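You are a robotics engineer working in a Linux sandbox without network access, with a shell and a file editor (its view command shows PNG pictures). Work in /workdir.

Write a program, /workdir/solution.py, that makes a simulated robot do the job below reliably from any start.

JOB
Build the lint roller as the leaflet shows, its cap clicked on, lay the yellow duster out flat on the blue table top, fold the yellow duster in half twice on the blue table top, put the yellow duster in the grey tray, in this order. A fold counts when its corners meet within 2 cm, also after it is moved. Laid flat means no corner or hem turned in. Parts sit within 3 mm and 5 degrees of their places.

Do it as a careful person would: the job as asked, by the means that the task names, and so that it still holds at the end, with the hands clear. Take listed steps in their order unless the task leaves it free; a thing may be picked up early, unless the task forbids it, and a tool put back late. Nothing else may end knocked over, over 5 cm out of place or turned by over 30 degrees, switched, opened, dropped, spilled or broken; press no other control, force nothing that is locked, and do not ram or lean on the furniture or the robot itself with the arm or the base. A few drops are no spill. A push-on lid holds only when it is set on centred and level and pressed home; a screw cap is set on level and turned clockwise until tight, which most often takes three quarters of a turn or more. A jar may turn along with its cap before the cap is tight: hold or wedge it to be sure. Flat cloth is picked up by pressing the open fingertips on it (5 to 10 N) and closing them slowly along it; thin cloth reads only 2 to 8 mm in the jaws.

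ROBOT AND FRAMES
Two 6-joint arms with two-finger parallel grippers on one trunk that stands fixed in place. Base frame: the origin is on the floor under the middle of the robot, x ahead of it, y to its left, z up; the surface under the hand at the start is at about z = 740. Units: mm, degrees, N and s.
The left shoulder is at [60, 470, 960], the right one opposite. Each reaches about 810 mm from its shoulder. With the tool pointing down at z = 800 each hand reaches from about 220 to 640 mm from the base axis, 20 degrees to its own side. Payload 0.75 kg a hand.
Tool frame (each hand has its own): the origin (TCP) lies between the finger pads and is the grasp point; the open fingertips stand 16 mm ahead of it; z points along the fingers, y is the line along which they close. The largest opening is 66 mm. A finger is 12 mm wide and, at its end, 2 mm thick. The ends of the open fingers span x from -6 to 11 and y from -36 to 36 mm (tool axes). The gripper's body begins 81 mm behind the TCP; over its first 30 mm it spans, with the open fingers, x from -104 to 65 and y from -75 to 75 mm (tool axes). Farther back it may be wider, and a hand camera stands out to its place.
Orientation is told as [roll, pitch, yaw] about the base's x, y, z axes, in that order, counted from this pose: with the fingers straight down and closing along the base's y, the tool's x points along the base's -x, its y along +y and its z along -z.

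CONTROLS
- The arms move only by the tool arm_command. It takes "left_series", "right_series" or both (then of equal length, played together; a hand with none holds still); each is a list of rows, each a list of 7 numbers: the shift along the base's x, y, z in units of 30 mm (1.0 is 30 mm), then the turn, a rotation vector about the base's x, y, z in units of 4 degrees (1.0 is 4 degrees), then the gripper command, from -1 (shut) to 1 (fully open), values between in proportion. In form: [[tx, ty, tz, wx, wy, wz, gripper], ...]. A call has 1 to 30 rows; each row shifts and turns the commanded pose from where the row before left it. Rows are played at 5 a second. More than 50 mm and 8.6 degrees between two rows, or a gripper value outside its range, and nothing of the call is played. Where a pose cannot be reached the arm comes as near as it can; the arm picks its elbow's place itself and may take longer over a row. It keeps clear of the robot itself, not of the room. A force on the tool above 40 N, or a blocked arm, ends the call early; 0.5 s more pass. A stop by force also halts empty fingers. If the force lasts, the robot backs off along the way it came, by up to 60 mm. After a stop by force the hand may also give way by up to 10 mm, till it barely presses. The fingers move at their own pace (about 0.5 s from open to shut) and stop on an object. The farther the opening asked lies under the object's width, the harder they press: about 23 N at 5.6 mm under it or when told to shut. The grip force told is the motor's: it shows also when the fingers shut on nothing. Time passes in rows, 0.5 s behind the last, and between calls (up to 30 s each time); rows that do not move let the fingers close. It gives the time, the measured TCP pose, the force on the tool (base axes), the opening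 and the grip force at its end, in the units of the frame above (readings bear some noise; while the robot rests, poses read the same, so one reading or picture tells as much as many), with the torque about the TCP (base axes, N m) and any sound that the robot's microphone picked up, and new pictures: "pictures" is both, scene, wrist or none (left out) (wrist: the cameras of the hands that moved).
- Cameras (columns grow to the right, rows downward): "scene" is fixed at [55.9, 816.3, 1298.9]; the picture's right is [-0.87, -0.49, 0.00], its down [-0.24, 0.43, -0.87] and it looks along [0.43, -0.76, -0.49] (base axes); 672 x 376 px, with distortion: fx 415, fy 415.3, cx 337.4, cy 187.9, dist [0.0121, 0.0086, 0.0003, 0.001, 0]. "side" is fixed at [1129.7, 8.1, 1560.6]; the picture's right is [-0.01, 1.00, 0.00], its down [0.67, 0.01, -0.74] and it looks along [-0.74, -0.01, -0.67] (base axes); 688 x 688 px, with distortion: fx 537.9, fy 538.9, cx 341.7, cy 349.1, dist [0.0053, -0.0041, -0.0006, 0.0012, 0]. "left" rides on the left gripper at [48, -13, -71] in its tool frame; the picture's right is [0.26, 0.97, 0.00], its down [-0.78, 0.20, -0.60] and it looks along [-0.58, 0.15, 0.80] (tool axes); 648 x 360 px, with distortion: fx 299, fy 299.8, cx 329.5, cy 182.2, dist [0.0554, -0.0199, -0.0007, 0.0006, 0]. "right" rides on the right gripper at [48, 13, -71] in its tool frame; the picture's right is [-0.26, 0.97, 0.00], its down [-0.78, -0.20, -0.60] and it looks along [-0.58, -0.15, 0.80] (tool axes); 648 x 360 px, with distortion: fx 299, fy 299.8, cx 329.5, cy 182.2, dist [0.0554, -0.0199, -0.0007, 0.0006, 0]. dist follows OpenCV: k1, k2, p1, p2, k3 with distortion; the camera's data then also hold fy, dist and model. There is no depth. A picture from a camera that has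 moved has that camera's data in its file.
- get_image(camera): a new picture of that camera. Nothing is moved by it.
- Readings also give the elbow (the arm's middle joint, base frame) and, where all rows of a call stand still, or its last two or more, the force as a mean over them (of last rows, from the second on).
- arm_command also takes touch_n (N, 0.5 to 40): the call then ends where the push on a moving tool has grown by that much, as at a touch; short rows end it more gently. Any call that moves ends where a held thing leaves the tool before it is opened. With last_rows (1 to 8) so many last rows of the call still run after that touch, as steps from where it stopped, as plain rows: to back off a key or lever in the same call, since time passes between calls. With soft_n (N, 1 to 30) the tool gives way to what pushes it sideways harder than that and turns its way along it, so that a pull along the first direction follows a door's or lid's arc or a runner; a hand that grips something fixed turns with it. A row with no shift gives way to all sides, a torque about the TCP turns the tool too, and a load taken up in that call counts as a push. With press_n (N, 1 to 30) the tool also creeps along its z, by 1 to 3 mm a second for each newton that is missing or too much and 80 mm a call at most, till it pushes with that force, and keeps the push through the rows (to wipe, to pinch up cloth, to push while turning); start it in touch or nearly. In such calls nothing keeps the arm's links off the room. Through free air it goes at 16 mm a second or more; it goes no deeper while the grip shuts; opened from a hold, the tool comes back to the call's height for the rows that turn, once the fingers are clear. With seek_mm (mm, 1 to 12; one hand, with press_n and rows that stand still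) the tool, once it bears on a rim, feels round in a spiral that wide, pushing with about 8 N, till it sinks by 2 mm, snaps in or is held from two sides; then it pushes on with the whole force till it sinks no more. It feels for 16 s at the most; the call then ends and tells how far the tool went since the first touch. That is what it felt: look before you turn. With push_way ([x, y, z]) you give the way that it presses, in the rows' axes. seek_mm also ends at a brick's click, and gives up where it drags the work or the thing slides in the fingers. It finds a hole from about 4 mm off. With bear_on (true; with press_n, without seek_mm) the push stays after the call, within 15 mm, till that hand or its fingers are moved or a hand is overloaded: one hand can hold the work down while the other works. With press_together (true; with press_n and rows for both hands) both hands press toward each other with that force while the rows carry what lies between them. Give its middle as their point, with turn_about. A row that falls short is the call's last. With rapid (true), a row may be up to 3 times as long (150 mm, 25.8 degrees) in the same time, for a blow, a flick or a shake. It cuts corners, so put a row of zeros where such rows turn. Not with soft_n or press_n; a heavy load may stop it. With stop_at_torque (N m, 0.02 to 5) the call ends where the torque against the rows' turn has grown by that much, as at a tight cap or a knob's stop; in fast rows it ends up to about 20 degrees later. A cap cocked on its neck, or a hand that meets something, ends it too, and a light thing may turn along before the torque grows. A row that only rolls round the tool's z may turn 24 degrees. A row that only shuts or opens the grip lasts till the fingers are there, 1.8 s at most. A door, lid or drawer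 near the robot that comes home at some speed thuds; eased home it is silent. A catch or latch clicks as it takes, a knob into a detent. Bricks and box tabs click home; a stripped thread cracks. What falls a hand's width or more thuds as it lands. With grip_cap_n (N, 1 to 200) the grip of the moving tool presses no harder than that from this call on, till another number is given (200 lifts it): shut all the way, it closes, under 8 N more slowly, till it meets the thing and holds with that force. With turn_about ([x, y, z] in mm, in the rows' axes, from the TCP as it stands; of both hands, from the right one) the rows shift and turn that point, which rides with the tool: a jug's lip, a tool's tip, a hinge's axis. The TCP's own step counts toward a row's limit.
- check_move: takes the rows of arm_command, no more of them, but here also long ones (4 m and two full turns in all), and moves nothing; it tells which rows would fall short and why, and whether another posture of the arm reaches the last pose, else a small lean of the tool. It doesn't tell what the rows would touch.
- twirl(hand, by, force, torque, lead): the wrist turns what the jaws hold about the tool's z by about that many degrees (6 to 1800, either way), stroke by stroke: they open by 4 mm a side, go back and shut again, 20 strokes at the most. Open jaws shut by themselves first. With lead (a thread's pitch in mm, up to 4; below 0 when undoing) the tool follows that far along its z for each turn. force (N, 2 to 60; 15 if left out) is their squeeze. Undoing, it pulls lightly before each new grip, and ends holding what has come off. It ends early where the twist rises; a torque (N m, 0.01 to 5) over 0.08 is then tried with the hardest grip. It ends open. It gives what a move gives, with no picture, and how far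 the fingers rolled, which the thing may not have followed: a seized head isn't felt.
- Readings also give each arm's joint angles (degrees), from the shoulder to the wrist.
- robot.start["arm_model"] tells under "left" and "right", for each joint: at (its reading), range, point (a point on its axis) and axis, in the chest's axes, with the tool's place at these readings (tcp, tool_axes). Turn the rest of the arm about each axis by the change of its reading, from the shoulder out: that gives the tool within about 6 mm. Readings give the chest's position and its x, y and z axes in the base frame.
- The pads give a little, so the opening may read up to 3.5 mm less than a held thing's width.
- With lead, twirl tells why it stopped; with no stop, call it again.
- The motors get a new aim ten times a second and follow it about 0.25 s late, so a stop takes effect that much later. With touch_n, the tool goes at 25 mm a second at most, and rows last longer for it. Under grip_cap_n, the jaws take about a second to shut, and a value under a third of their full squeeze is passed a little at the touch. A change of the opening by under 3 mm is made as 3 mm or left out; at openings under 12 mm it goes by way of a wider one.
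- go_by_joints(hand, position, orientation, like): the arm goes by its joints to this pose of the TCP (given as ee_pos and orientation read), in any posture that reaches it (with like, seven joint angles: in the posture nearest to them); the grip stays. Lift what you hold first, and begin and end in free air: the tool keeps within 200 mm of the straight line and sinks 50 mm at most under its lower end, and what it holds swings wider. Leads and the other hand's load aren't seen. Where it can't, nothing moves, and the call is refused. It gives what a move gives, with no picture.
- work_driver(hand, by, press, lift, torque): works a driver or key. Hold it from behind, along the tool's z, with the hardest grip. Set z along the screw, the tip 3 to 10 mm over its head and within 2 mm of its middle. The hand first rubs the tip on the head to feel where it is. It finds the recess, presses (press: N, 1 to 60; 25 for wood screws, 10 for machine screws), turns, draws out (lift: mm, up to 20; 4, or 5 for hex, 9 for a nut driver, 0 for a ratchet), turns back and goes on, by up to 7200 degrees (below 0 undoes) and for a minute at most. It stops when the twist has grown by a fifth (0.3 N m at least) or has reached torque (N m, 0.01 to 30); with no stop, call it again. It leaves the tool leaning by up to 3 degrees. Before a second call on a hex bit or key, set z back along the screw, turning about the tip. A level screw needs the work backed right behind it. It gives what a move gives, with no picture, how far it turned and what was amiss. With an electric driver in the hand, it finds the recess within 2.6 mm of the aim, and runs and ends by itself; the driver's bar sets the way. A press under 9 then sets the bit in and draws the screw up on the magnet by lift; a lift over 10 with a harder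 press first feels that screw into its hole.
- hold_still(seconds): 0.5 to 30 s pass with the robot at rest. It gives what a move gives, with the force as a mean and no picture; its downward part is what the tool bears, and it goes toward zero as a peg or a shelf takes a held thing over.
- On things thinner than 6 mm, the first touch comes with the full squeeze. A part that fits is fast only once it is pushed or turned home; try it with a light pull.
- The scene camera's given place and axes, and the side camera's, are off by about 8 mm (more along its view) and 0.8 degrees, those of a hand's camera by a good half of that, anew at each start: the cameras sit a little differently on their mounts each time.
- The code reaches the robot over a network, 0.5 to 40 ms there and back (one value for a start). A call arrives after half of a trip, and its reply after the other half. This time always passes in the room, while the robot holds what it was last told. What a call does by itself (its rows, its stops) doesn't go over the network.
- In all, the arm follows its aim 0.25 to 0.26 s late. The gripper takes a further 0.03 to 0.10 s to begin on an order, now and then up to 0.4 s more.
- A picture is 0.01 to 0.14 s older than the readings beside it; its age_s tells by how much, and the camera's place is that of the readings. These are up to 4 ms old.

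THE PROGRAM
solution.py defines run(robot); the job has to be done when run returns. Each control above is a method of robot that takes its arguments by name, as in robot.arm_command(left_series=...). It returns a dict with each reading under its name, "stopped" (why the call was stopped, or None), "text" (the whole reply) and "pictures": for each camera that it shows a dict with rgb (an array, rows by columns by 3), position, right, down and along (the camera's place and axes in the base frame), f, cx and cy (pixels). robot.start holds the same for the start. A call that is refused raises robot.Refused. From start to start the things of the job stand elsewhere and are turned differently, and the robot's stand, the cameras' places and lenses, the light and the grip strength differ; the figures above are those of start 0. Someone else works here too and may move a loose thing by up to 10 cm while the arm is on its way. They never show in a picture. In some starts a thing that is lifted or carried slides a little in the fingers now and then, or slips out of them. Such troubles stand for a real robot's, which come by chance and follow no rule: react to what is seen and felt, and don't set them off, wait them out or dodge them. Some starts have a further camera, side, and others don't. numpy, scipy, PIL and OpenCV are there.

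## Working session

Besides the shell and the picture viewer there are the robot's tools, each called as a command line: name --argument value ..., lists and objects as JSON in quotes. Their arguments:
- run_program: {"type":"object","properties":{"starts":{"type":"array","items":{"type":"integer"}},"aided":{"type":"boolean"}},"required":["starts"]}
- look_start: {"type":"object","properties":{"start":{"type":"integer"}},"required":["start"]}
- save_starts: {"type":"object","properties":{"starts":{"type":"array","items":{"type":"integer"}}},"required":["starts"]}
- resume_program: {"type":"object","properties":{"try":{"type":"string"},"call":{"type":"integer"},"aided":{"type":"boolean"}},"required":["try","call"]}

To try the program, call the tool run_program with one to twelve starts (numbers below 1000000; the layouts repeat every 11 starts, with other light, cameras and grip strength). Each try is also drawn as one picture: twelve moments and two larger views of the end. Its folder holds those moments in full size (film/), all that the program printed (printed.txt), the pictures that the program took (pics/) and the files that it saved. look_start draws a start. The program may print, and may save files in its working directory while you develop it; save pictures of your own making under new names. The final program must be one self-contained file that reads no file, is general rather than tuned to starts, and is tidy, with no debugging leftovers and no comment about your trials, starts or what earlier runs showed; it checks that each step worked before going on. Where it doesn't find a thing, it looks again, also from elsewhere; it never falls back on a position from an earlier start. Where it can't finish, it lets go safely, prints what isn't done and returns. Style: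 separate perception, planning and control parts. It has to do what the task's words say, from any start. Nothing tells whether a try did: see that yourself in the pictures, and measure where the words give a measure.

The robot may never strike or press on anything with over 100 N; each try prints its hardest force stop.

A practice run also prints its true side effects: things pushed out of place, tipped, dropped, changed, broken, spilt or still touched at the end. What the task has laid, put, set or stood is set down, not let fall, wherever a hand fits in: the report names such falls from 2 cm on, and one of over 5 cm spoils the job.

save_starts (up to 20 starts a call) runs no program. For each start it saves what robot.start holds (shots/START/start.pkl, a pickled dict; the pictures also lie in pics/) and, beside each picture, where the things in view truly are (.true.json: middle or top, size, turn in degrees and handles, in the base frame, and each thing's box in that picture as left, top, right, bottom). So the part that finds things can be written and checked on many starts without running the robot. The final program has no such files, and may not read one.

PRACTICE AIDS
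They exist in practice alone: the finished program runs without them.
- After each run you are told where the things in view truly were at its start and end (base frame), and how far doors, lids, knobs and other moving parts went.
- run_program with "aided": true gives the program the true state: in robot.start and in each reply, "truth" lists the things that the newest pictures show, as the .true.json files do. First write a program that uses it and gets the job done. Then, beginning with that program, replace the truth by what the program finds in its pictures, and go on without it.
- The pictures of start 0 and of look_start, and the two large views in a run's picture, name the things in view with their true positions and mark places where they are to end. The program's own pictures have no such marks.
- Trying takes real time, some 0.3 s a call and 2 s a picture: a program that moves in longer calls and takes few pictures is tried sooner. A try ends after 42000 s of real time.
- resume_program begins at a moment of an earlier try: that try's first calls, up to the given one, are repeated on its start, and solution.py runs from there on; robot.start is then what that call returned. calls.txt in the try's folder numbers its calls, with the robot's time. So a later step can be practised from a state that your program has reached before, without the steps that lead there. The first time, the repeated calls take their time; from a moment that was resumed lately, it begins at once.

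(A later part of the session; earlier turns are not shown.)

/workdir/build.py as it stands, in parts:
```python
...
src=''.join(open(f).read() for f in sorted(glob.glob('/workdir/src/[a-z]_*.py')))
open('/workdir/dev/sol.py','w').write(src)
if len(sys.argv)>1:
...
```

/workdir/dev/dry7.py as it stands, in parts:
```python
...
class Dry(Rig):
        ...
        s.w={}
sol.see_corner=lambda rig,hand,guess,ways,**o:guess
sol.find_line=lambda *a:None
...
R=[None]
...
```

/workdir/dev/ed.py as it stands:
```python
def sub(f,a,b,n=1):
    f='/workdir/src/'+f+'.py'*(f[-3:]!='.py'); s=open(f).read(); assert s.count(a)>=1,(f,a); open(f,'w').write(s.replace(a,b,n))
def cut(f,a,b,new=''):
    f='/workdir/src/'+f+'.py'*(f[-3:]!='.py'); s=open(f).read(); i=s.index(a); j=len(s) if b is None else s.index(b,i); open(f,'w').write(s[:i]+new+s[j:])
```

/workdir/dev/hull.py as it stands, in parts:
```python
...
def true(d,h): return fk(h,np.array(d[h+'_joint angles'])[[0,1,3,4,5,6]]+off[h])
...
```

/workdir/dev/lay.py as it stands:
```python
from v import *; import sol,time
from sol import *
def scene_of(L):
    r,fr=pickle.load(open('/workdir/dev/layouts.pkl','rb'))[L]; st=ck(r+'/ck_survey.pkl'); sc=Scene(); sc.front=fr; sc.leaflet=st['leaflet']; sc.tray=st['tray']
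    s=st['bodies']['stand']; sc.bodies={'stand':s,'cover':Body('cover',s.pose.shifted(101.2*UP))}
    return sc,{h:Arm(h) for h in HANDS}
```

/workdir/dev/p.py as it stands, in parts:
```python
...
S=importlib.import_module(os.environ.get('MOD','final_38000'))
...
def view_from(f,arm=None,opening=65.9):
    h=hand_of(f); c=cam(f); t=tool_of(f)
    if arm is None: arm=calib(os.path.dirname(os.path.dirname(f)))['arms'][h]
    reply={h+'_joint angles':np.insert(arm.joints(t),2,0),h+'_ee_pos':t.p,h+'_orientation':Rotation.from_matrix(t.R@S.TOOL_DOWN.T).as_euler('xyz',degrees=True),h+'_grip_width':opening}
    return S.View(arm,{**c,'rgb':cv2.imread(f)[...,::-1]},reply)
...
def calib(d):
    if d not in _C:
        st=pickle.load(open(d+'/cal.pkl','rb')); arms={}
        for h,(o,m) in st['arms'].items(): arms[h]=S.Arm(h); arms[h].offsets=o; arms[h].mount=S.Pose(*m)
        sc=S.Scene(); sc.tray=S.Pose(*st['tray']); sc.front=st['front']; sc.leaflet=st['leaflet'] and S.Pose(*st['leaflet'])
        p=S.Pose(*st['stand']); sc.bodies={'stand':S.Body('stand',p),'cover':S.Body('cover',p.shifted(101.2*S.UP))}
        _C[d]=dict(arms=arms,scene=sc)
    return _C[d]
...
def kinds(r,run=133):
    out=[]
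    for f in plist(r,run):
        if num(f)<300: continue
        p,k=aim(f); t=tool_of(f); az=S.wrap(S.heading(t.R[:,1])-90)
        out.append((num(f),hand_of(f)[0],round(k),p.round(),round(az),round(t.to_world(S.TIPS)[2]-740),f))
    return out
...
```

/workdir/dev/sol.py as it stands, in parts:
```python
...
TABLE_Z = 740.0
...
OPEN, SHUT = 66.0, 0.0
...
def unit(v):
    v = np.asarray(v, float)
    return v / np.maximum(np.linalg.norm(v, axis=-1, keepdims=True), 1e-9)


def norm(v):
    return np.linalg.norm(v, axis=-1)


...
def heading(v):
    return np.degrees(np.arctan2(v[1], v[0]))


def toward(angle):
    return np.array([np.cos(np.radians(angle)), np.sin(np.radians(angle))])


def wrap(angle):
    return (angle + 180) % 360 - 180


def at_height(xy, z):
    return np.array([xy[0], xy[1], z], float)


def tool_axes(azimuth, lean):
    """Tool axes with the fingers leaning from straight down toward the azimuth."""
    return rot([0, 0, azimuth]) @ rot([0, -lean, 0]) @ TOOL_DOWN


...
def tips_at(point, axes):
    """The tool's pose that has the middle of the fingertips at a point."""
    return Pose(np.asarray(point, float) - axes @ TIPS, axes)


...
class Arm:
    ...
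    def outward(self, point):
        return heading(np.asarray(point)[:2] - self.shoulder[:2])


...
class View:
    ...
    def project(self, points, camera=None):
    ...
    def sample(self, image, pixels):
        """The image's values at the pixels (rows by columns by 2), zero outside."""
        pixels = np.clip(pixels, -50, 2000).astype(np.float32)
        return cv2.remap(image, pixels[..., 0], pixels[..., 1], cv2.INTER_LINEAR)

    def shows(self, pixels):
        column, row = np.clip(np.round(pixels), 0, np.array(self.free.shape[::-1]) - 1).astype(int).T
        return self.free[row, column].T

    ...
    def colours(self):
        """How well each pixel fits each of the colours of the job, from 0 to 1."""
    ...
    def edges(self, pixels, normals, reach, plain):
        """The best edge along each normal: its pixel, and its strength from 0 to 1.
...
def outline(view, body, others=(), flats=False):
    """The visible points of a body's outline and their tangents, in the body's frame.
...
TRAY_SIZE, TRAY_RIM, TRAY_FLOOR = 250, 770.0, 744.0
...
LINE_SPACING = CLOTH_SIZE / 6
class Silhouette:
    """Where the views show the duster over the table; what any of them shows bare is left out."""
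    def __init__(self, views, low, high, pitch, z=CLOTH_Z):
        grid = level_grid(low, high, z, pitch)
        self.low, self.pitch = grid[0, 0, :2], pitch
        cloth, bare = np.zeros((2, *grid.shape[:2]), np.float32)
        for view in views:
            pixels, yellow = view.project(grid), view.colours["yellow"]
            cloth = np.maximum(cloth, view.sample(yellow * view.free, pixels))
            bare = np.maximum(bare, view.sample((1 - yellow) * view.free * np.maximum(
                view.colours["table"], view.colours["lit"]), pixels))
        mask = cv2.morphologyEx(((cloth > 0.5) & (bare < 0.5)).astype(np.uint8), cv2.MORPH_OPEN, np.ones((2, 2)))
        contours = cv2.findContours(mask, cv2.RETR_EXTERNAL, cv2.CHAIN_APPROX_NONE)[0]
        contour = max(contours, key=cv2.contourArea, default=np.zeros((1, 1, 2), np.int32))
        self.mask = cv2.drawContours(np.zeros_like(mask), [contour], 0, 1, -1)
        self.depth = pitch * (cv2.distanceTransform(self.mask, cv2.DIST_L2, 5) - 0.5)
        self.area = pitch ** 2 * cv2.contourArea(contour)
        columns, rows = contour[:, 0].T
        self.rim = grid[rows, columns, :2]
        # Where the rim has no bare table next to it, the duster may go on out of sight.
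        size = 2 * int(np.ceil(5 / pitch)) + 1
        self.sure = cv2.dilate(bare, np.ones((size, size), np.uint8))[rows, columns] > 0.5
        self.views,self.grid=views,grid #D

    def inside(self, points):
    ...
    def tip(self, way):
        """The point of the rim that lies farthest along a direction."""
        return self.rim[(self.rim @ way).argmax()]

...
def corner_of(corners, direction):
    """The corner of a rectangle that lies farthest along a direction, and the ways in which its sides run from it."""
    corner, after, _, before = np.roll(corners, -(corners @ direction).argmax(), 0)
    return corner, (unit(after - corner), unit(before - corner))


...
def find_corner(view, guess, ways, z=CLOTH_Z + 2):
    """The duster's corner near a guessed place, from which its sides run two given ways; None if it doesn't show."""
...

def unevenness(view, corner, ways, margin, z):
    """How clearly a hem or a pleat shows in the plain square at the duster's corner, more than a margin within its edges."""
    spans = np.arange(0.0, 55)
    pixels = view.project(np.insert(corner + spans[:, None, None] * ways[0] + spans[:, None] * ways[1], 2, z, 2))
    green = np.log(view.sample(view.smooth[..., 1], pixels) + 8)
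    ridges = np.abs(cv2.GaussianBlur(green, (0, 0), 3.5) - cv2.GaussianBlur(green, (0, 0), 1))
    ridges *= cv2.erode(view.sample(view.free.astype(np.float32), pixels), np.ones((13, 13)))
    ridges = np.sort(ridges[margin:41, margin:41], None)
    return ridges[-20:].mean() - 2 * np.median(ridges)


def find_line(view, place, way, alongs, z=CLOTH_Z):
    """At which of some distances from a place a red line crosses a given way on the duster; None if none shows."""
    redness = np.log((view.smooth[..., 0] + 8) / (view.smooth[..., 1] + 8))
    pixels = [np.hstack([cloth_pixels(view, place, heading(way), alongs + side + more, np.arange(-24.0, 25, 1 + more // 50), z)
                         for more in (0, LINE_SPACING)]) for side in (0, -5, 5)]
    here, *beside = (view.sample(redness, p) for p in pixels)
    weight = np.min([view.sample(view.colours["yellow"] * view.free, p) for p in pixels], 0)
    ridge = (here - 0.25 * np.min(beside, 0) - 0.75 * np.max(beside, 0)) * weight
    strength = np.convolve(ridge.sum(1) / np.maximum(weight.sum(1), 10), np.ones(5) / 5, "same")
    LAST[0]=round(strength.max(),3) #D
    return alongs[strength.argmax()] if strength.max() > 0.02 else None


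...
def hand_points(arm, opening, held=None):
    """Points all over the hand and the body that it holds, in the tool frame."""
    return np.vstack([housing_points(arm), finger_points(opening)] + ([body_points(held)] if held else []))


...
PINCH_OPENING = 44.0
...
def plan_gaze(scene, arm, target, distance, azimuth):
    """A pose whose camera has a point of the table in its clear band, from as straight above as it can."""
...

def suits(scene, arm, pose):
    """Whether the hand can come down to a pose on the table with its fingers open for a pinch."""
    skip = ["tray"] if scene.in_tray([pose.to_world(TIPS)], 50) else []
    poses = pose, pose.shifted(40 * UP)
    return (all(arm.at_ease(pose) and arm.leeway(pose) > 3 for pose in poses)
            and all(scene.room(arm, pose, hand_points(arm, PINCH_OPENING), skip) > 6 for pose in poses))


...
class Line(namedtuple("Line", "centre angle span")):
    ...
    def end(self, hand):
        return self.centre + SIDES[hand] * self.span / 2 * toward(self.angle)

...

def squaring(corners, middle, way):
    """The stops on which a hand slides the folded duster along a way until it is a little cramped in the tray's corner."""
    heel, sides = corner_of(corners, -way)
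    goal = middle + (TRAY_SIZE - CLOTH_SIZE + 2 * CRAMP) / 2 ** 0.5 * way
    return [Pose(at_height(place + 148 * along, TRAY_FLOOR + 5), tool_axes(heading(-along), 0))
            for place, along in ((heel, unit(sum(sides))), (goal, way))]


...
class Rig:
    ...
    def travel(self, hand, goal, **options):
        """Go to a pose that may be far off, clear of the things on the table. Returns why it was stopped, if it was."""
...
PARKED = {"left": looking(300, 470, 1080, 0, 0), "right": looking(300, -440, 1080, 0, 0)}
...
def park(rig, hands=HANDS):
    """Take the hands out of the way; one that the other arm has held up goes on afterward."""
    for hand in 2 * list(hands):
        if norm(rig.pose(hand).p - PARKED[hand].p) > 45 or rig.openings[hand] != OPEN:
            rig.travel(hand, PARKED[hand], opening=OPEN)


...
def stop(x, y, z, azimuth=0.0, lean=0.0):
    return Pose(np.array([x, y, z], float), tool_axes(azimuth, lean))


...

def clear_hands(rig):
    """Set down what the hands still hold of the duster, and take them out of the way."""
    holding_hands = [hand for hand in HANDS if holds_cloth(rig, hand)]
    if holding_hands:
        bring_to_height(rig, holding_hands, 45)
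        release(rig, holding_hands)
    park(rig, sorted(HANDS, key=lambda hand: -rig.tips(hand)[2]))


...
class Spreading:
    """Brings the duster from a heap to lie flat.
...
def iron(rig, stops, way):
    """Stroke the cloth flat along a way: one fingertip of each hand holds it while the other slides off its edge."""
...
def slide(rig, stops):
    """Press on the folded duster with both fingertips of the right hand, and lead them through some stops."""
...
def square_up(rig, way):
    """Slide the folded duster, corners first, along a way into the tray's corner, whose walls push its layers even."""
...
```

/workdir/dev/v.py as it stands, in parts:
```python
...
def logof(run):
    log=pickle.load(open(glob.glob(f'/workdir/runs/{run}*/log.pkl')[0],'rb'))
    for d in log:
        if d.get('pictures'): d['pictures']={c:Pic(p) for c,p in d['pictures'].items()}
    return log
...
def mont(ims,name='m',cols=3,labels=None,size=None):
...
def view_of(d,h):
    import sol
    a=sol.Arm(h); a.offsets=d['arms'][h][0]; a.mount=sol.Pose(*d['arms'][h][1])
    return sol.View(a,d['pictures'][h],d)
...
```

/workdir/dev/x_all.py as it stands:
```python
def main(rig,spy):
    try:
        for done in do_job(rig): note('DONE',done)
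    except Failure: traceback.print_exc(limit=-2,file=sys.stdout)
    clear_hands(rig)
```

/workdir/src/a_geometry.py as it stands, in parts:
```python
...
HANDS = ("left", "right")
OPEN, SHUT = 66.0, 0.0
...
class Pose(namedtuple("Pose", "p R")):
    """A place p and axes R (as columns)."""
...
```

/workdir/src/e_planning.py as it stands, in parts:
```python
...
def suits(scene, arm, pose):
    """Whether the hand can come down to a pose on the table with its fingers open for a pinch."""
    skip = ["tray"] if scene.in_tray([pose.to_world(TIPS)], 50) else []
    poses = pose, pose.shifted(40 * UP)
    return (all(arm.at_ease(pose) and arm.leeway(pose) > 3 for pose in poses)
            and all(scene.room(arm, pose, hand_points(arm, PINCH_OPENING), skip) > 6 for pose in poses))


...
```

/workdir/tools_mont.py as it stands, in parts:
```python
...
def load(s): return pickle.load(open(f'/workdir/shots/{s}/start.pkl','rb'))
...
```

View /workdir/view/m.png

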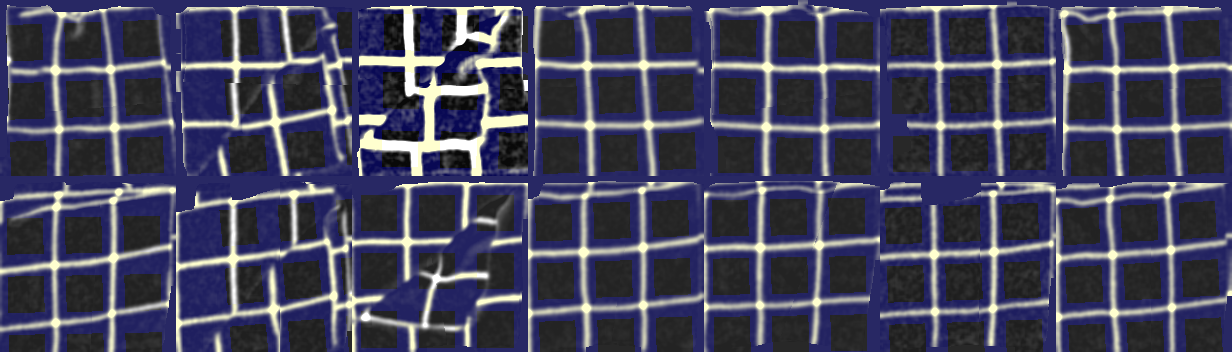

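```bash
cd /workdir; grep -n -A12 "def in_tray\|def blocks" src/*.py | cut -d- -f3- | head -40; cd dev; cat > t77.py <<'E'
from v import *
import sol as S,re
S.LAST=[0]
out=[]
for d in sorted(glob.glob('/workdir/runs/12[23]_*')):
    T=open(d+'/out.txt').read(); m=re.search(r'\[(\d+)\].*checkpoint fold2',T)
    if not m: continue
    n=int(m[1]); log=logof(d.split('/')[-1])
    c=np.array(eval(re.findall(r'=IRON (\[\[.*?\]\])',T[:m.end()])[-1]),float)
    for e in log:
        if n<e['n']<n+8 and 'right' in e.get('pictures',{}):
            out.append((d[-3:],{k:(v if k!='pictures' else {'right':{**v['right'],'rgb':v['right']['rgb']}}) for k,v in e.items()},c)); break
pickle.dump(out,open('close2.pkl','wb')); print(len(out))
E
python3 t77.py; cat > t78.py <<'E'
from v import *
import sol as S
S.LAST=[0]; S.crispness=lambda im:1.0
ims=[];ims2=[];lab=[]
for r,e,c in pickle.load(open('close2.pkl','rb')):
    v=view_of(e,'right'); ways=(S.toward(180),S.toward(-90)); z=745.5
    corner=S.find_corner(v,c[:,:2].max(0),ways,z)
    if corner is None: print(r,None); continue
    lags=[S.find_line(v,corner+32*b,a,np.arange(45,100,.5),z+6) for a,b in (ways,ways[::-1])]
    lags=np.array([np.nan if l is None else l-S.LINE_SPACING for l in lags])
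    d=c[:,None]-c[None]; 
    print(r,'lags',lags,'un',[round(1000*S.unevenness(v,corner,ways,m,z)) for m in (13,16,19)],'xy',S.norm(d[...,:2]).max().round(),'3d',S.norm(d).max().round(),np.c_[c[:,:2].max(0)-c[:,:2],c[:,2]-740].astype(int).tolist(),corner-c[:,:2].max(0))
    cells=np.moveaxis(np.mgrid[-15:80:.5,-15:80:.5],0,-1); px=v.project(np.insert(corner+cells@np.array(ways),2,z,2))
    im=v.sample(v.smooth,px).astype(np.uint8); red=v.sample(np.log((v.smooth[...,0]+8)/(v.smooth[...,1]+8)),px); red=((red-np.median(red[80:140,80:140]))*1200+90).clip(0,255).astype(np.uint8); red=np.dstack([red]*3)
    for p in c:
        q=v.camera.p+(p-v.camera.p)*(z-v.camera.p[2])/(p[2]-v.camera.p[2]); u=((corner-q[:2])+15)*2
        cv2.circle(im,(int(u[1]),int(u[0])),2,(0,0,255),-1)
    ims.append(np.vstack([im,red])); lab.append(r)
mont(ims,'m',7,None)
E
python3 t78.py
```

```text
src/e_planning.py:51:    def blocks(self):
        """The corners of convex blocks round the standing parts and the leaflet."""
        blocks = [body_points(body) for body in self.bodies.values()]
        if self.leaflet is not None:
            depth, width, height = LEAFLET_SIZE
            blocks.append(self.leaflet.to_world(np.vstack([
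                np.linspace([x, -width / 2, z], [x, width / 2, z], 12) for x, z in ((0, 0), (depth, 0), (depth, height))])))
        return blocks

    def distance(self, points, skip=()):
        """How far each point is from the nearest obstacle other than the table."""
        x, _, z = points.T
        distances = [np.maximum.reduce([x - 177, z - 835, 780 - z])]

src/e_planning.py:75:    def in_tray(self, points, margin):
        """Whether all points lie within the tray's outline, and by a margin."""
        local = self.tray.to_local([at_height(point, TRAY_RIM) for point in points])
        return np.abs(local).max() < TRAY_SIZE / 2 - margin

    def room(self, arm, pose, points, skip=()):
        """The least room around the arm at a pose; points are the hand's, in the tool frame."""
        elbow, wrist, _ = arm.links(arm.joints(pose))
        points, forearm = pose.to_world(points), np.linspace(elbow, wrist, 12)
        rooms = [self.distance(points, skip).min(), points[:, 2].min() - TABLE_Z + 20,
                 self.distance(forearm, skip).min() - 40]
        for hand, capsules in self.arms.items():
            for a, b, radius in capsules if hand != arm.hand else ():
13
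100 lags [21.7 -5.3] un [65, 67, 48] xy 18.0 3d 18.0 [[17, 0, 2], [16, 9, 1], [11, 12, 1], [0, 7, 1]] [-7.  -1.5]
101 lags [10.7  0.7] un [14, 11, 11] xy 14.0 3d 16.0 [[0, 2, 9], [12, 0, 6], [14, 2, 1], [7, 9, 14]] [ 2.5 -3.5]
106 lags [9.7 2.2] un [14, 12, 11] xy 21.0 3d 21.0 [[0, 1, 4], [3, 0, 1], [0, 4, 3], [10, 19, 5]] [5.  0.5]
107 lags [ 21.2 -11.8] un [47, 22, 16] xy 14.0 3d 14.0 [[0, 3, 7], [10, 0, 4], [5, 3, 1], [14, 4, 7]] [-4.5  2.5]
108 lags [ nan -6.3] un [15, 13, 11] xy 12.0 3d 17.0 [[0, 1, 3], [8, 3, 18], [12, 0, 15], [4, 2, 1]] [-2.5 -1.5]
112 lags [14.7 -5.3] un [27, 19, 9] xy 9.0 3d 10.0 [[0, 5, 9], [5, 0, 2], [3, 2, 1], [9, 7, 8]] [ 1.  -2.5]
113 lags [9.7 0.7] un [15, 12, 12] xy 13.0 3d 19.0 [[0, 5, 4], [12, 0, 18], [13, 3, 9], [4, 4, 2]] [-6.  -1.5]
114 lags [12.2 -0.3] un [24, 18, 14] xy 15.0 3d 18.0 [[8, 0, 10], [12, 8, 2], [10, 12, 3], [0, 13, 1]] [ 2.5 -1. ]
117 lags [20.2  nan] un [103, 34, 24] xy 15.0 3d 23.0 [[1, 7, 17], [0, 2, 5], [1, 0, 4], [14, 7, 22]] [5. 2.]
118 lags [ 9.2 21.2] un [31, 30, 29] xy 31.0 3d 31.0 [[0, 0, 7], [6, 30, 10], [8, 7, 1], [5, 4, 3]] [3.5 1.5]
119 lags [23.2  nan] un [232, 223, 152] xy 16.0 3d 22.0 [[0, 0, 5], [9, 4, 4], [9, 1, 1], [16, 1, 20]] [-2.5  0.5]
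120 lags [14.7 -0.8] un [24, 23, 10] xy 13.0 3d 19.0 [[0, 7, 13], [1, 10, 8], [1, 5, 1], [9, 0, 18]] [13. 10.]
121 lags [11.2 -1.8] un [19, 10, 9] xy 11.0 3d 17.0 [[0, 1, 11], [4, 2, 7], [6, 1, 1], [11, 0, 17]] [0. 4.]
```

View /workdir/view/m.png

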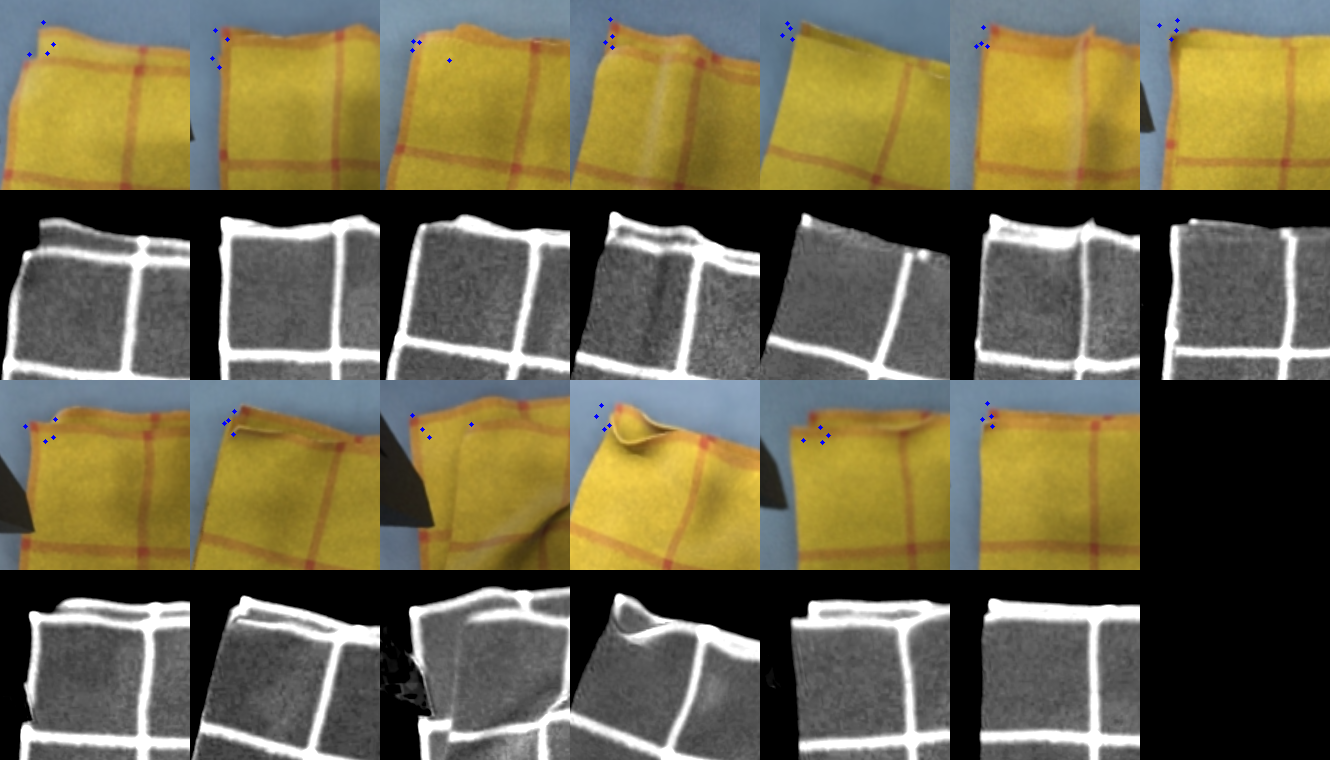

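```bash
cd /workdir; grep -hE "corner slid|INTRAY|=END \[\[|=IN \[\[|tray" runs/130_*/out.txt runs/131_*/out.txt | cut -c1-200; grep -n "TRAY_" src/c_scene.py src/b_vision.py src/g_survey.py | head -12; sed -n 62,74p src/e_planning.py; grep -n -A14 "def locate_tray" src/g_survey.py; python3 - <<'E'
import glob,json
for f in glob.glob('/workdir/shots/4/pics/*side*.true.json')+glob.glob('/workdir/shots/4/*side*.true.json'):
    d=json.load(open(f)); d=d if isinstance(d,list) else d.get('things',d)
    print([t for t in d if 'tray' in t['name']])
E
cd dev; cat > t79.py <<'E'
from p import *
from copy import copy
F=pickle.load(open('flats133.pkl','rb')); done=set()
for f in F:
    if f['r'] in done or f['sides'].min()<338: continue
    done.add(f['r']); C=calib(f"/workdir/runs/133_start{f['r']}"); sc=C['scene']; sc.arms={}; s=f"{f['r']}"
    for name,a,hands in (('FL',45,S.HANDS),('FR',-45,['right']),('NL',135,['left']),('NR',-135,['right'])):
        p,ways=S.corner_of(f['c'],S.toward(a)); h0=S.heading(-sum(ways)); s+=f' |{name}{p.round().astype(int)}'
        for hand in hands:
          for dv in (0,15,-15,30,-30):
            way=S.toward(h0+dv); az=min((S.wrap(h0+dv+90),S.wrap(h0+dv-90)),key=lambda z:abs(S.wrap(z-C['arms'][hand].outward(p))))
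            ok=[l for l in S.LEANS if all(S.suits(sc,C['arms'][hand],S.tips_at(S.at_height(p+12*sum(ways)-d*way,740),S.tool_axes(az,l))) for d in (48,14))]
            if ok: s+=f' {hand[0]}{dv}/{ok[0]}'; break
    print(s)
E
time python3 t79.py
```

```text
[895] t=1258 rt=59   corner slid [ 462.8 -398.5  749.6] [ 460.3 -404.3  749. ]
[902] t=1262 rt=82 =END [[510, -448, 754], [509, -448, 745], [505, -451, 756], [502, -458, 750]] open 0.23 top 780.0 
[813] t=1148 rt=48   corner slid [398.  -60.3 744.2] [394. -63. 745.]
  [913] main/put_in_tray/take_packet/gather/play stop: stopped in row 13 (right hand): the held thing left the tool; the commanded pose is now the measured one | sound: None
[930] t=1303 rt=489 INTRAY [[-85.0, -103.0], [90.0, -88.0], [90.0, 85.0], [-100.0, 81.0]]
[931] t=1303 rt=490 =IN [[291, -278, 754], [305, -271, 746], [307, -272, 747], [307, -262, 745]] open 0.27 top 770.0 
[938] t=1316 rt=531   corner slid [ 339.5 -275.   749.4] [ 331.3 -275.3  749. ]
[949] t=1326 rt=550 =END [[270, -224, 755], [276, -221, 753], [278, -224, 753], [284, -220, 753]] open 0.25 top 771.0 
src/c_scene.py:10:TRAY_SIZE, TRAY_RIM, TRAY_FLOOR = 250, 770.0, 744.0
src/c_scene.py:97:    half = TRAY_SIZE / 2
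src/c_scene.py:98:    return find_patch(views, "grey", (150, -750), (750, -50), TRAY_RIM,
src/g_survey.py:19:TRAY_VIEWS = [looking(380, -300, 1080, 0, -15), looking(380, -420, 1080, 0, -20), looking(400, -280, 1070, -70, -10)]
src/g_survey.py:20:SECOND_TRAY_VIEWS = [looking(430, -520, 1080, -40, -10), looking(470, -330, 1080, 0, 0), looking(400, -200, 1080, 0, -15)]
src/g_survey.py:43:    for poses in (TRAY_VIEWS, SECOND_TRAY_VIEWS):
src/g_survey.py:57:    tray_views = tour(rig, "right", TRAY_VIEWS)
        x, _, z = points.T
        distances = [np.maximum.reduce([x - 177, z - 835, 780 - z])]
        distances += [distance_to(body, points) for name, body in self.bodies.items() if name not in skip]
        if self.leaflet is not None:
            x, y, z = self.leaflet.to_local(points).T
            cos, sin = toward(LEAFLET_LEAN)
            distances.append(np.maximum.reduce([z * sin - x * cos, x - LEAFLET_SIZE[0],
                                                np.abs(y) - LEAFLET_SIZE[1] / 2, z - LEAFLET_SIZE[2]]))
        if self.tray is not None and "tray" not in skip:
            x, y, z = self.tray.to_local(points).T
            distances.append(np.maximum(np.maximum(np.abs(x), np.abs(y)) - TRAY_SIZE / 2, z))
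        return np.min(distances, 0)

40:def locate_tray(rig):
41-    """Find the tray where it stands now."""
42-    views = []
43-    for poses in (TRAY_VIEWS, SECOND_TRAY_VIEWS):
44-        views += tour(rig, "right", poses)
45-        tray = find_tray(views)
46-        if tray is not None:
47-            note('tray',tray.p,round(heading(tray.R[:,0]))) #D
48-            rig.scene.tray = tray
49-            return
50-    if rig.scene.tray is None:
51-        raise Failure("can't find the tray")
52-
53-
54-def survey(rig):
[{'name': 'tray', 'top': [390.0, -340.0, 744.0], 'size': [238.0, 238.0], 'yaw': -90.0}, {'name': 'grey tray', 'centre': [390.0, -340.0, 755.0], 'size': [250.0, 250.0, 30.0], 'yaw': -90.0, 'tilt': 0, 'foot_top_z': [740.0, 770.0], 'box': [498, 413, 673, 592]}]
124 |FL[598 118] l30/28 |FR[ 598 -238] r0/0 |NL[250 118] l0/0 |NR[ 243 -232] r0/0
125 |FL[565 183] l0/6 |FR[ 578 -176] r0/6 |NL[226 173] l0/6 |NR[ 225 -176] r0/6
126 |FL[588 151] |FR[ 588 -200] r0/6 |NL[235 156] l0/0 |NR[ 240 -200] r-30/0
127 |FL[585 124] l30/40 |FR[ 597 -228] r0/6 |NL[236 122] l0/0 |NR[ 247 -228] r0/0
128 |FL[583  25] |FR[ 579 -333] r0/0 |NL[230  21] l0/0 |NR[ 230 -328] r0/0
129 |FL[594  83] |FR[ 595 -271] r0/0 |NL[248  78] l0/0 |NR[ 249 -274] r0/0
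130 |FL[573  78] |FR[ 580 -278] r0/0 |NL[229  74] l0/0 |NR[ 224 -278] r0/6
131 |FL[586 127] |FR[ 596 -228] r0/6 |NL[238 122] l0/0 |NR[ 242 -228] r0/0
132 |FL[593 113] l30/28 |FR[ 583 -241] r0/0 |NL[247 123] l0/0 |NR[ 235 -225] r0/0
133 |FL[624 171] l15/18 |FR[ 612 -185] r0/12 |NL[278 188] l0/0 |NR[ 267 -164] r0/0
134 |FL[630 131] |FR[ 639 -228] r0/12 |NL[282 116] l0/0 |NR[ 289 -237] r0/0
135 |FL[608 104] l30/36 |FR[ 599 -251] r0/0 |NL[256 113] l0/0 |NR[ 249 -237] r0/0
real	0m3.111s
user	0m3.263s
sys	0m0.048s
```

```bash
cd /workdir; cp -r src src_bak_133; cat dev/ed.py; grep -n -B1 -A4 "class Setback\|class Failure" src/a_geometry.py; cat build.py; cat > /tmp/e1.py <<'E'
import sys; sys.path.insert(0,'/workdir/dev')
from ed import *
# ---------- perception
sub('d_cloth','''        self.views,self.grid=views,grid #D
''','''        self.grid=grid #D
''')
sub('d_cloth','''        self.low, self.pitch = grid[0, 0, :2], pitch
''','''        self.views, self.low, self.pitch = views, grid[0, 0, :2], pitch
''')
sub('d_cloth','''def unevenness(view, corner, ways, margin, z):
    """How clearly a hem or a pleat shows in the plain square at the duster's corner, more than a margin within its edges."""
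    spans = np.arange(0.0, 55)
    pixels = view.project(np.insert(corner + spans[:, None, None] * ways[0] + spans[:, None] * ways[1], 2, z, 2))
''','''def corner_grid(corner, ways, size, z):
    """A point for each square millimetre of a square whose sides run two given ways from a corner."""
    return np.insert(corner + np.moveaxis(np.mgrid[:size, :size], 0, -1) @ np.array(ways), 2, z, 2)


def unevenness(view, corner, ways, margin, z):
    """How clearly a hem or a pleat shows in the plain square at the duster's corner, more than a margin within its edges."""
    pixels = view.project(corner_grid(corner, ways, 55, z))
''')
sub('d_cloth','''def find_line(view, place''','''def redness_of(view):
    return np.log((view.smooth[..., 0] + 8) / (view.smooth[..., 1] + 8))


def find_line(view, place''')
sub('d_cloth','''    redness = np.log((view.smooth[..., 0] + 8) / (view.smooth[..., 1] + 8))
    pixels = [''','''    redness = redness_of(view)
    pixels = [''')
open('/workdir/src/d_cloth.py','a').write('''

# A corner of the folded duster's top layer, the ways in which its sides run, and which share of its red lines shows.
TopLayer = namedtuple("TopLayer", "corner ways whole")


def find_top_layer(views, corner, ways, z):
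    """The top layer by its red lines, near a corner of the folded duster's outline."""
    grid, reds, weights = corner_grid(corner, ways, 180, z), [], []
    for view in views:
        pixels = view.project(grid)
        red = cv2.GaussianBlur(view.sample(redness_of(view), pixels), (0, 0), 1.2)
        reds.append(cv2.morphologyEx(red, cv2.MORPH_TOPHAT, np.ones((15, 15))))
        shown = cv2.erode(view.sample(view.colours["yellow"] * view.free, pixels), np.ones((9, 9))) > 0.5
        weights.append(shown / norm(grid - view.camera.p))
    shown = np.max(weights, 0) > 0
    red = np.choose(np.argmax(weights, 0), reds) * shown
    red, runs = np.maximum(red - np.median(red), 0), np.arange(10, 150)

    def lines(offset, slope):
        return np.round(offset + LINE_SPACING * np.array([[1], [2]]) + slope * runs).astype(int), runs

    fits, strengths = [], []
    for values, known in ((red, shown), (red.T, shown.T)):
        fits.append(max(product(range(-10, 41), np.linspace(-0.14, 0.14, 29)), key=lambda fit: values[lines(*fit)].sum()))
        strengths.extend(cv2.dilate(values, np.ones((5, 1)))[lines(*fits[-1])][known[lines(*fits[-1])]])
    (a, a_slope), (b, b_slope) = fits
    whole = np.mean(strengths > 0.4 * np.percentile(strengths, 75)) if strengths else 0
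    return TopLayer(corner + (a + a_slope * b) * ways[0] + (b + b_slope * a) * ways[1],
                    (unit(ways[0] + b_slope * ways[1]), unit(ways[1] + a_slope * ways[0])), whole)


def showing_corners(views, top, z):
    """The top layer's corner and, for each of its sides, the corner of the layer that juts out most beyond it."""
    near = Silhouette(views, top.corner - 70, top.corner + 70, 1.0, z)
    return np.array([top.corner] + [near.tip(-3 * a - b) for a, b in (top.ways, top.ways[::-1])])
''')
E
python3 /tmp/e1.py; python3 build.py dev/x_all.py >/dev/null; cp final_38000.py solution.py; ls -la dev/sol.py
```

```text
def sub(f,a,b,n=1):
    f='/workdir/src/'+f+'.py'*(f[-3:]!='.py'); s=open(f).read(); assert s.count(a)>=1,(f,a); open(f,'w').write(s.replace(a,b,n))
def cut(f,a,b,new=''):
    f='/workdir/src/'+f+'.py'*(f[-3:]!='.py'); s=open(f).read(); i=s.index(a); j=len(s) if b is None else s.index(b,i); open(f,'w').write(s[:i]+new+s[j:])
27-
28:class Failure(Exception):
29-    """A step of the job can't be done."""
30-
31-
32:class Setback(Exception):
33-    """A step went wrong, but it can be begun anew."""
34-
35-
36-def unit(v):
import glob,sys
src=''.join(open(f).read() for f in sorted(glob.glob('/workdir/src/[a-z]_*.py')))
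open('/workdir/dev/sol.py','w').write(src)
if len(sys.argv)>1:
    if sys.argv[1]=='final': src=''.join(l for l in src.splitlines(True) if not l.rstrip().endswith('#D'))
    extra='' if sys.argv[1]=='final' else open('/workdir/dev/hooks.py').read()+(open(sys.argv[1]).read() if sys.argv[1]!='dev' else '')
    open('/workdir/solution.py','w').write(src+extra)
-rw-r--r-- 1 agent agent 132558 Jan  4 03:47 dev/sol.py
```

```bash
cd /workdir/dev; cat > t80.py <<'E'
import os; os.environ['MOD']='sol'
from p import *
S.LAST=[0]
def spread(c): return S.norm(c[:,None]-c).max()
for r,e,c in pickle.load(open('close2.pkl','rb')):
    v=view_of(e,'right'); ways=(S.toward(180),S.toward(-90)); z=747
    corner=S.find_corner(v,c[:,:2].max(0),ways,z)
    for _ in range(4):
        top=S.find_top_layer([v],corner,ways,z+3); h=S.heading(sum(top.ways)); ways=(S.toward(h-45),S.toward(h+45))
    corner=S.find_corner(v,top.corner,ways,745.5)
    k=S.showing_corners([v],top,z)
    print(r,f'whole {top.whole:.2f} est {spread(k):.0f} xy {spread(c[:,:2]):.0f} 3d {spread(c):.0f}',((top.corner-k[1:])@np.array(top.ways).T).round().tolist(),'un',[round(1000*S.unevenness(v,top.corner,top.ways,m,z+3)) for m in (6,9,12,15)],round(1000*S.unevenness(v,corner,ways,19,745.5)))
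D=pickle.load(open('packets.pkl','rb'))
for i,(r,t,fs,c,corner,ways,z) in enumerate(D):
    if t=='close': continue
    vs=[view_from(f) for f in fs]; cl=[view_from(f) for f in D[i+1][2]] if t=='pre' else []
    top=S.find_top_layer(vs+cl,corner,ways,z+3); k=S.showing_corners(cl or vs,top,z); t2=S.find_top_layer(vs,corner,ways,z+3)
    print(r,t,f'whole {top.whole:.2f} est {spread(k):.0f}/{spread(S.showing_corners(vs,t2,z)):.0f}',((top.corner-k[1:])@np.array(top.ways).T).round().tolist(),[round(1000*S.unevenness(v,top.corner,top.ways,m,z+3)) for v in cl for m in (6,9,12,15)])
E
python3 t80.py
```

```text
100 whole 1.00 est 21 xy 18 3d 18 [[19.0, -10.0], [-1.0, -1.0]] un [42, 13, 13, 12] 20
101 whole 0.94 est 16 xy 14 3d 16 [[14.0, -8.0], [11.0, -5.0]] un [53, 53, 44, 17] 11
106 whole 0.90 est 29 xy 21 3d 21 [[11.0, -27.0], [-3.0, -4.0]] un [44, 45, 31, 19] 11
107 whole 1.00 est 21 xy 14 3d 14 [[18.0, -11.0], [17.0, -10.0]] un [84, 67, 52, 14] 15
108 whole 1.00 est 8 xy 12 3d 17 [[8.0, -2.0], [8.0, -2.0]] un [78, 21, 13, 12] 10
112 whole 0.75 est 24 xy 9 3d 10 [[18.0, -17.0], [7.0, -11.0]] un [59, 59, 60, 47] 9
113 whole 1.00 est 8 xy 13 3d 19 [[8.0, 1.0], [8.0, 1.0]] un [80, 38, 13, 13] 13
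114 whole 1.00 est 21 xy 15 3d 18 [[13.0, -17.0], [5.0, 0.0]] un [41, 30, 12, 12] 13
117 whole 1.00 est 16 xy 15 3d 23 [[12.0, -10.0], [5.0, -4.0]] un [47, 26, 14, 11] 14
118 whole 0.85 est 12 xy 31 3d 31 [[11.0, 3.0], [7.0, 4.0]] un [39, 36, 36, 35] 27
119 whole 0.99 est 21 xy 16 3d 22 [[14.0, -15.0], [9.0, -12.0]] un [237, 134, 69, 41] 86
120 whole 0.99 est 21 xy 13 3d 19 [[15.0, -14.0], [6.0, -2.0]] un [33, 20, 11, 8] 11
121 whole 1.00 est 13 xy 11 3d 17 [[11.0, -7.0], [4.0, -3.0]] un [53, 14, 12, 11] 9
124 pre whole 0.92 est 19/19 [[16.0, -9.0], [16.0, -9.0]] [42, 26, 20, 16]
124 tray whole 0.99 est 38/38 [[34.0, -17.0], [17.0, -1.0]] []
127 pre whole 0.82 est 33/25 [[8.0, 25.0], [3.0, 33.0]] [70, 70, 69, 64]
127 tray whole 0.85 est 34/34 [[26.0, -19.0], [-1.0, 1.0]] []
128 pre whole 0.45 est 3/25 [[-1.0, -3.0], [-2.0, -2.0]] [69, 17, 12, 11]
128 tray whole 0.56 est 4/4 [[1.0, -4.0], [1.0, -4.0]] []
129 pre whole 1.00 est 10/9 [[9.0, -5.0], [8.0, -4.0]] [67, 62, 34, 14]
129 tray whole 0.99 est 24/24 [[18.0, -16.0], [2.0, -2.0]] []
130 pre whole 1.00 est 9/6 [[8.0, 3.0], [7.0, 4.0]] [36, 17, 14, 12]
130 tray whole 1.00 est 13/13 [[12.0, -5.0], [3.0, -1.0]] []
132 pre whole 1.00 est 6/5 [[6.0, -1.0], [5.0, 0.0]] [55, 16, 12, 12]
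132 tray whole 0.99 est 24/24 [[21.0, -11.0], [12.0, -4.0]] []
135 pre whole 1.00 est 11/11 [[11.0, -3.0], [10.0, -2.0]] [54, 52, 44, 23]
135 tray whole 1.00 est 27/27 [[22.0, -15.0], [14.0, -4.0]] []
```

```bash
cd /workdir/dev; cat > t82.py <<'E'
import os; os.environ['MOD']='sol'
from p import *
ims=[];lab=[]
for r,n in ((131,954),(133,1041),(129,1016),(129,1625)):
    for k in kinds(r):
        if n<k[0]<n+14 and 200<k[2]<270: ims.append(top(view_from(k[-1]),k[3]+[22,-7],60,745,0.6)); lab.append(f'{r} {k[0]}')
    print(r,[(k[0],k[1],k[2]) for k in kinds(r) if n<k[0]<n+40])
mont(ims,'m',6,lab)
E
python3 t82.py
```

```text
131 [(956, 'r', 398), (958, 'r', 395), (960, 'r', 223), (962, 'r', 235), (965, 'r', 410), (967, 'r', 428), (969, 'r', 412), (971, 'r', 394), (973, 'r', 396), (975, 'r', 392), (977, 'r', 248), (979, 'r', 244)]
133 [(1043, 'r', 398), (1045, 'r', 408), (1047, 'r', 241), (1049, 'r', 218), (1070, 'r', 382), (1072, 'r', 396), (1074, 'r', 401)]
129 [(1018, 'r', 402), (1020, 'r', 229), (1023, 'r', 413), (1025, 'r', 420), (1027, 'r', 408), (1029, 'r', 399), (1031, 'r', 398), (1033, 'r', 408), (1035, 'r', 241), (1037, 'r', 239), (1054, 'l', 397)]
129 [(1627, 'r', 400), (1629, 'r', 404), (1631, 'r', 231), (1634, 'r', 413), (1636, 'r', 421), (1638, 'r', 409), (1640, 'r', 399), (1642, 'r', 396), (1644, 'r', 410), (1646, 'r', 240), (1648, 'r', 240)]
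```

View /workdir/view/m.png

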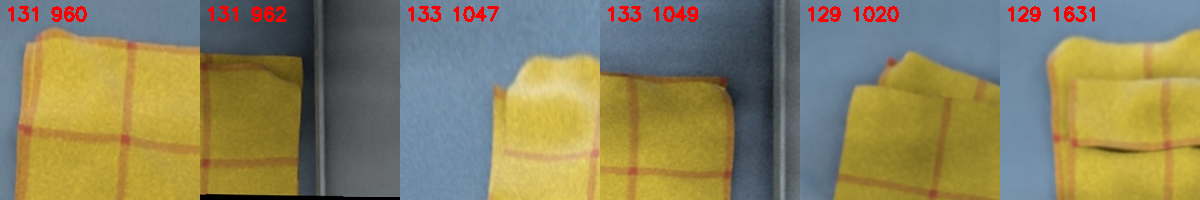

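```bash
cd /workdir/dev; python3 - <<'E'
s=open('dry7.py').read()
s=s[:s.index('sol.see_corner')]+'''
from types import SimpleNamespace as NS
Dry.robot=NS(get_image=lambda **k:None); Dry.time_left=lambda s:1e5
def rect(c,a,b,ang=0): return np.array([c+s*a/2*toward(ang)+t*b/2*toward(ang+90) for s,t in((-1,-1),(1,-1),(1,1),(-1,1))])
def one(L):
    out=[]
    sol.note=lambda *a:(out.append(f'{a[2] and (a[2][0].round().astype(int).tolist(),a[2][1][0],a[2][2])}') if isinstance(a[0],str) and a[0]=='=SMOOTH' else None)
    d=Dry(L); sp=Spreading(d); sc=d.scene
    def step(tag,f,at):
        park(d); d.travel('right',plan_gaze(sc,d.arms['right'],at,400,15) or PARKED['right'],opening=OPEN); d.w={}; t=time.time()
        try: f()
        except Setback as e: out.append(f'{tag} SETBACK {e}')
        out.extend(f'\\n    {tag} {k[0][-28:]} {k[1]} {k[2]} {v}' for k,v in d.w.items())
        if time.time()-t>4: out.append(f'{tag} {time.time()-t:.0f}s')
    c=np.array([sp.ground.near+180,sp.middle])
    for a in (45,-45,135,-135): step(f'smooth{a}',lambda:smooth_corner(d,c+249*toward(a),toward(a)),c+[120,0])
    def tl(c,a,b,way,juts=(20,0)):
        p,w=corner_of(rect(np.array(c),a,b),toward(way)); return TopLayer(p,np.array(w),np.array(juts),1)
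    step('peel2',lambda:peel(d,tl([385,sp.middle],175,350,-45),TABLE_Z),c)
    step('peel4',lambda:peel(d,tl([370,-75],175,175,45),TABLE_Z),c)
    step('peelT',lambda:peel(d,tl(sc.tray.p[:2]+[0,24],175,175,135),TRAY_FLOOR),sc.tray.p[:2])
    sol.look_in_tray=lambda rig:None; sol.check_layers=lambda *a:None; sol.find_top_layer=lambda *a:tl(sc.tray.p[:2]+[0,-15],175,175,135)
    step('square',lambda:square_up(d,toward(135)),sc.tray.p[:2])
    if L==0: out.append(str([(p.p[:2]-sc.tray.p[:2],heading(p.R[:,1])-90) for p in squaring(sc.tray,sol.find_top_layer())]))
    return f'L{L} '+' '.join(out)
from multiprocessing import Pool
for r in Pool(2).imap(one,range(11)): print(r)
'''
open('dry8.py','w').write(s)
E
time timeout 250 python3 dry8.py
```

```text
L0 ([-35, -3], 'l', 60) 
    smooth45 /<lambda>/smooth_corner/iron left room (7, (538, 93, 750), 24) 
    smooth45 a>/smooth_corner/iron/unload left room (8, (539, 93, 756), 24) ([0, 0], 'r', -45) ([0, 0], 'l', 135) ([0, 0], 'r', -135) [(array([-22.5,   7.5]), np.float64(-44.99999999999999)), (array([-22.5,  53. ]), np.float64(-44.99999999999999))]
L1 ([0, 0], 'l', 60) 
    smooth45 /<lambda>/smooth_corner/iron left room (7, (599, 144, 750), 16) ([0, 0], 'r', -45) ([0, 0], 'l', 135) ([0, 0], 'r', -135)
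L2 ([-35, -3], 'l', 45) 
    smooth45 a>/smooth_corner/park/travel left room (8, (537, 88, 861), 16) 
    smooth45 <lambda>/smooth_corner/slide right lee (1, (515, 11, 741), 23) 
    smooth45 >/smooth_corner/slide/unload right lee (1, (520, 12, 746), 24) ([0, 0], 'r', -45) ([0, 0], 'l', 135) ([0, 0], 'r', -135)
L3 ([-35, -3], 'l', 60) ([0, 0], 'r', -45) ([0, 0], 'l', 135) ([0, 0], 'r', -135)
L4 ([0, 0], 'l', 60) ([0, 0], 'r', -45) ([0, 0], 'l', 135) ([0, 0], 'r', -135)
L5 ([-32, -15], 'l', 75) 
    smooth45 <lambda>/smooth_corner/slide right lee (1, (484, 42, 740), 24) ([0, 0], 'r', -45) ([0, 0], 'l', 135) ([35, 3], 'r', -120)
L6 ([-35, -3], 'l', 75) ([0, 0], 'r', -45) ([0, 0], 'l', 135) ([0, 0], 'r', -135)
L7 ([-70, -6], 'l', 30) 
    smooth45 a>/smooth_corner/park/travel left room (5, (455, -2, 833), 16) ([0, 0], 'r', -45) ([0, 0], 'l', 135) ([0, 0], 'r', -120)
L8 ([-35, -3], 'l', 60) 
    smooth45 /<lambda>/smooth_corner/iron left room (7, (538, 42, 750), 24) 
    smooth45 a>/smooth_corner/iron/unload left room (8, (539, 41, 756), 24) ([0, 0], 'r', -45) ([0, 0], 'l', 135) ([0, 0], 'r', -135)
L9 ([-70, -6], 'l', 30) ([0, 0], 'r', -45) ([0, 0], 'l', 135) ([0, 0], 'r', -135)
L10 ([-35, -3], 'l', 45) ([0, 0], 'r', -45) ([0, 0], 'l', 135) ([0, 0], 'r', -135)
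real	0m28.057s
user	0m52.954s
sys	0m0.120s
```

```bash
cd /workdir; cat > /tmp/e3.py <<'E'
import sys; sys.path.insert(0,'/workdir/dev')
from ed import *
sub('e_planning','def suits(scene, arm, pose):','def suits(scene, arm, pose, room=6):')
sub('e_planning','hand_points(arm, PINCH_OPENING), skip) > 6 for','hand_points(arm, PINCH_OPENING), skip) > room for')
cut('e_planning','    shifts = [np.zeros(2)]','\n\ndef squaring','''    for by, turn, hand, lean in product(range(0, 201, 40), (0, 15, -15, 30, -30), HANDS, (0, 8, 16, 22)):
        arm, way = arms[hand], toward(heading(outward) + turn)
        axes = tool_axes(closing_along(way, arm.outward(corner)), lean)
        places = [corner - (by + 8) * outward - back * way for back in (STROKE, STROKE / 3)]
        if all(suits(scene, arm, tips_at(at_height(place, TABLE_Z), axes), 20) for place in places):
            return by, hand, axes, way
    return None
''')
cut('i_duster','    shift, hand, axes, way = plan','\n\ndef clear_hands','''    by, hand, axes, way = plan
    stops = [stop(*corner - depth * outward, TABLE_Z, rig.arms["right"].outward(corner), lean)
             for depth, lean in ((170, 20), (170 + by, 10))]
    if by:
        slide(rig, stops)
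    park(rig, [other for other in HANDS if other != hand])
    end = Pose(at_height(corner - (by + 8) * outward, TABLE_Z + 2), axes)
    rig.travel(hand, tips_at(end.p + at_height(-STROKE * way, 50), axes), opening=SHUT)
    iron(rig, {hand: end}, way)
    park(rig, ["left"])
    if by:
        slide(rig, stops[::-1])
''')
E
python3 /tmp/e3.py && python3 build.py; grep -n -A9 "def at_ease\|def leeway" src/a_geometry.py | cut -d- -f2-; cd dev; timeout 250 python3 dry8.py
```

```text
178:    def leeway(self, pose):
        """How far the joints are from their limits at a tool pose; below zero it is out of reach."""
        q = self.joints(pose) - self.offsets
        return min((q - self.LIMITS[0]).min(), (self.LIMITS[1] - q).min())

183:    def at_ease(self, pose):
        """Whether a tool pose is far enough within reach for the arm's sag to do no harm."""
        return norm(pose.p - self.HAND * pose.R[:, 2] - self.shoulder) < 582 and self.joints(pose)[4] < 115

    def capsules(self, pose):
        """The arm at a tool pose as segments with radii."""
        elbow, wrist, _ = self.links(self.joints(pose))
        hand = [((0, 0, -200), (0, 0, -100), 45), ((0, -65, -90), (0, 65, -90), 32),
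                ((-95, 0, -117), (-20, 0, -117), 32), ((20, 0, -86), (52, 0, -86), 22), ((0, 0, -80), (4, 0, 0), 25)]
        return [(elbow, wrist, 45)] + [(*pose.to_world([a, b]), radius) for a, b, radius in hand]
L0 None None None None [(array([-22.5,   7.5]), np.float64(-44.99999999999999)), (array([-22.5,  53. ]), np.float64(-44.99999999999999))]
L1 None None None None
L2 None None None None
L3 None None None None
L4 None None None None
L5 None None None None
L6 None None None None
L7 None None None None
L8 None None None None
L9 None None None None
L10 None None None None
```

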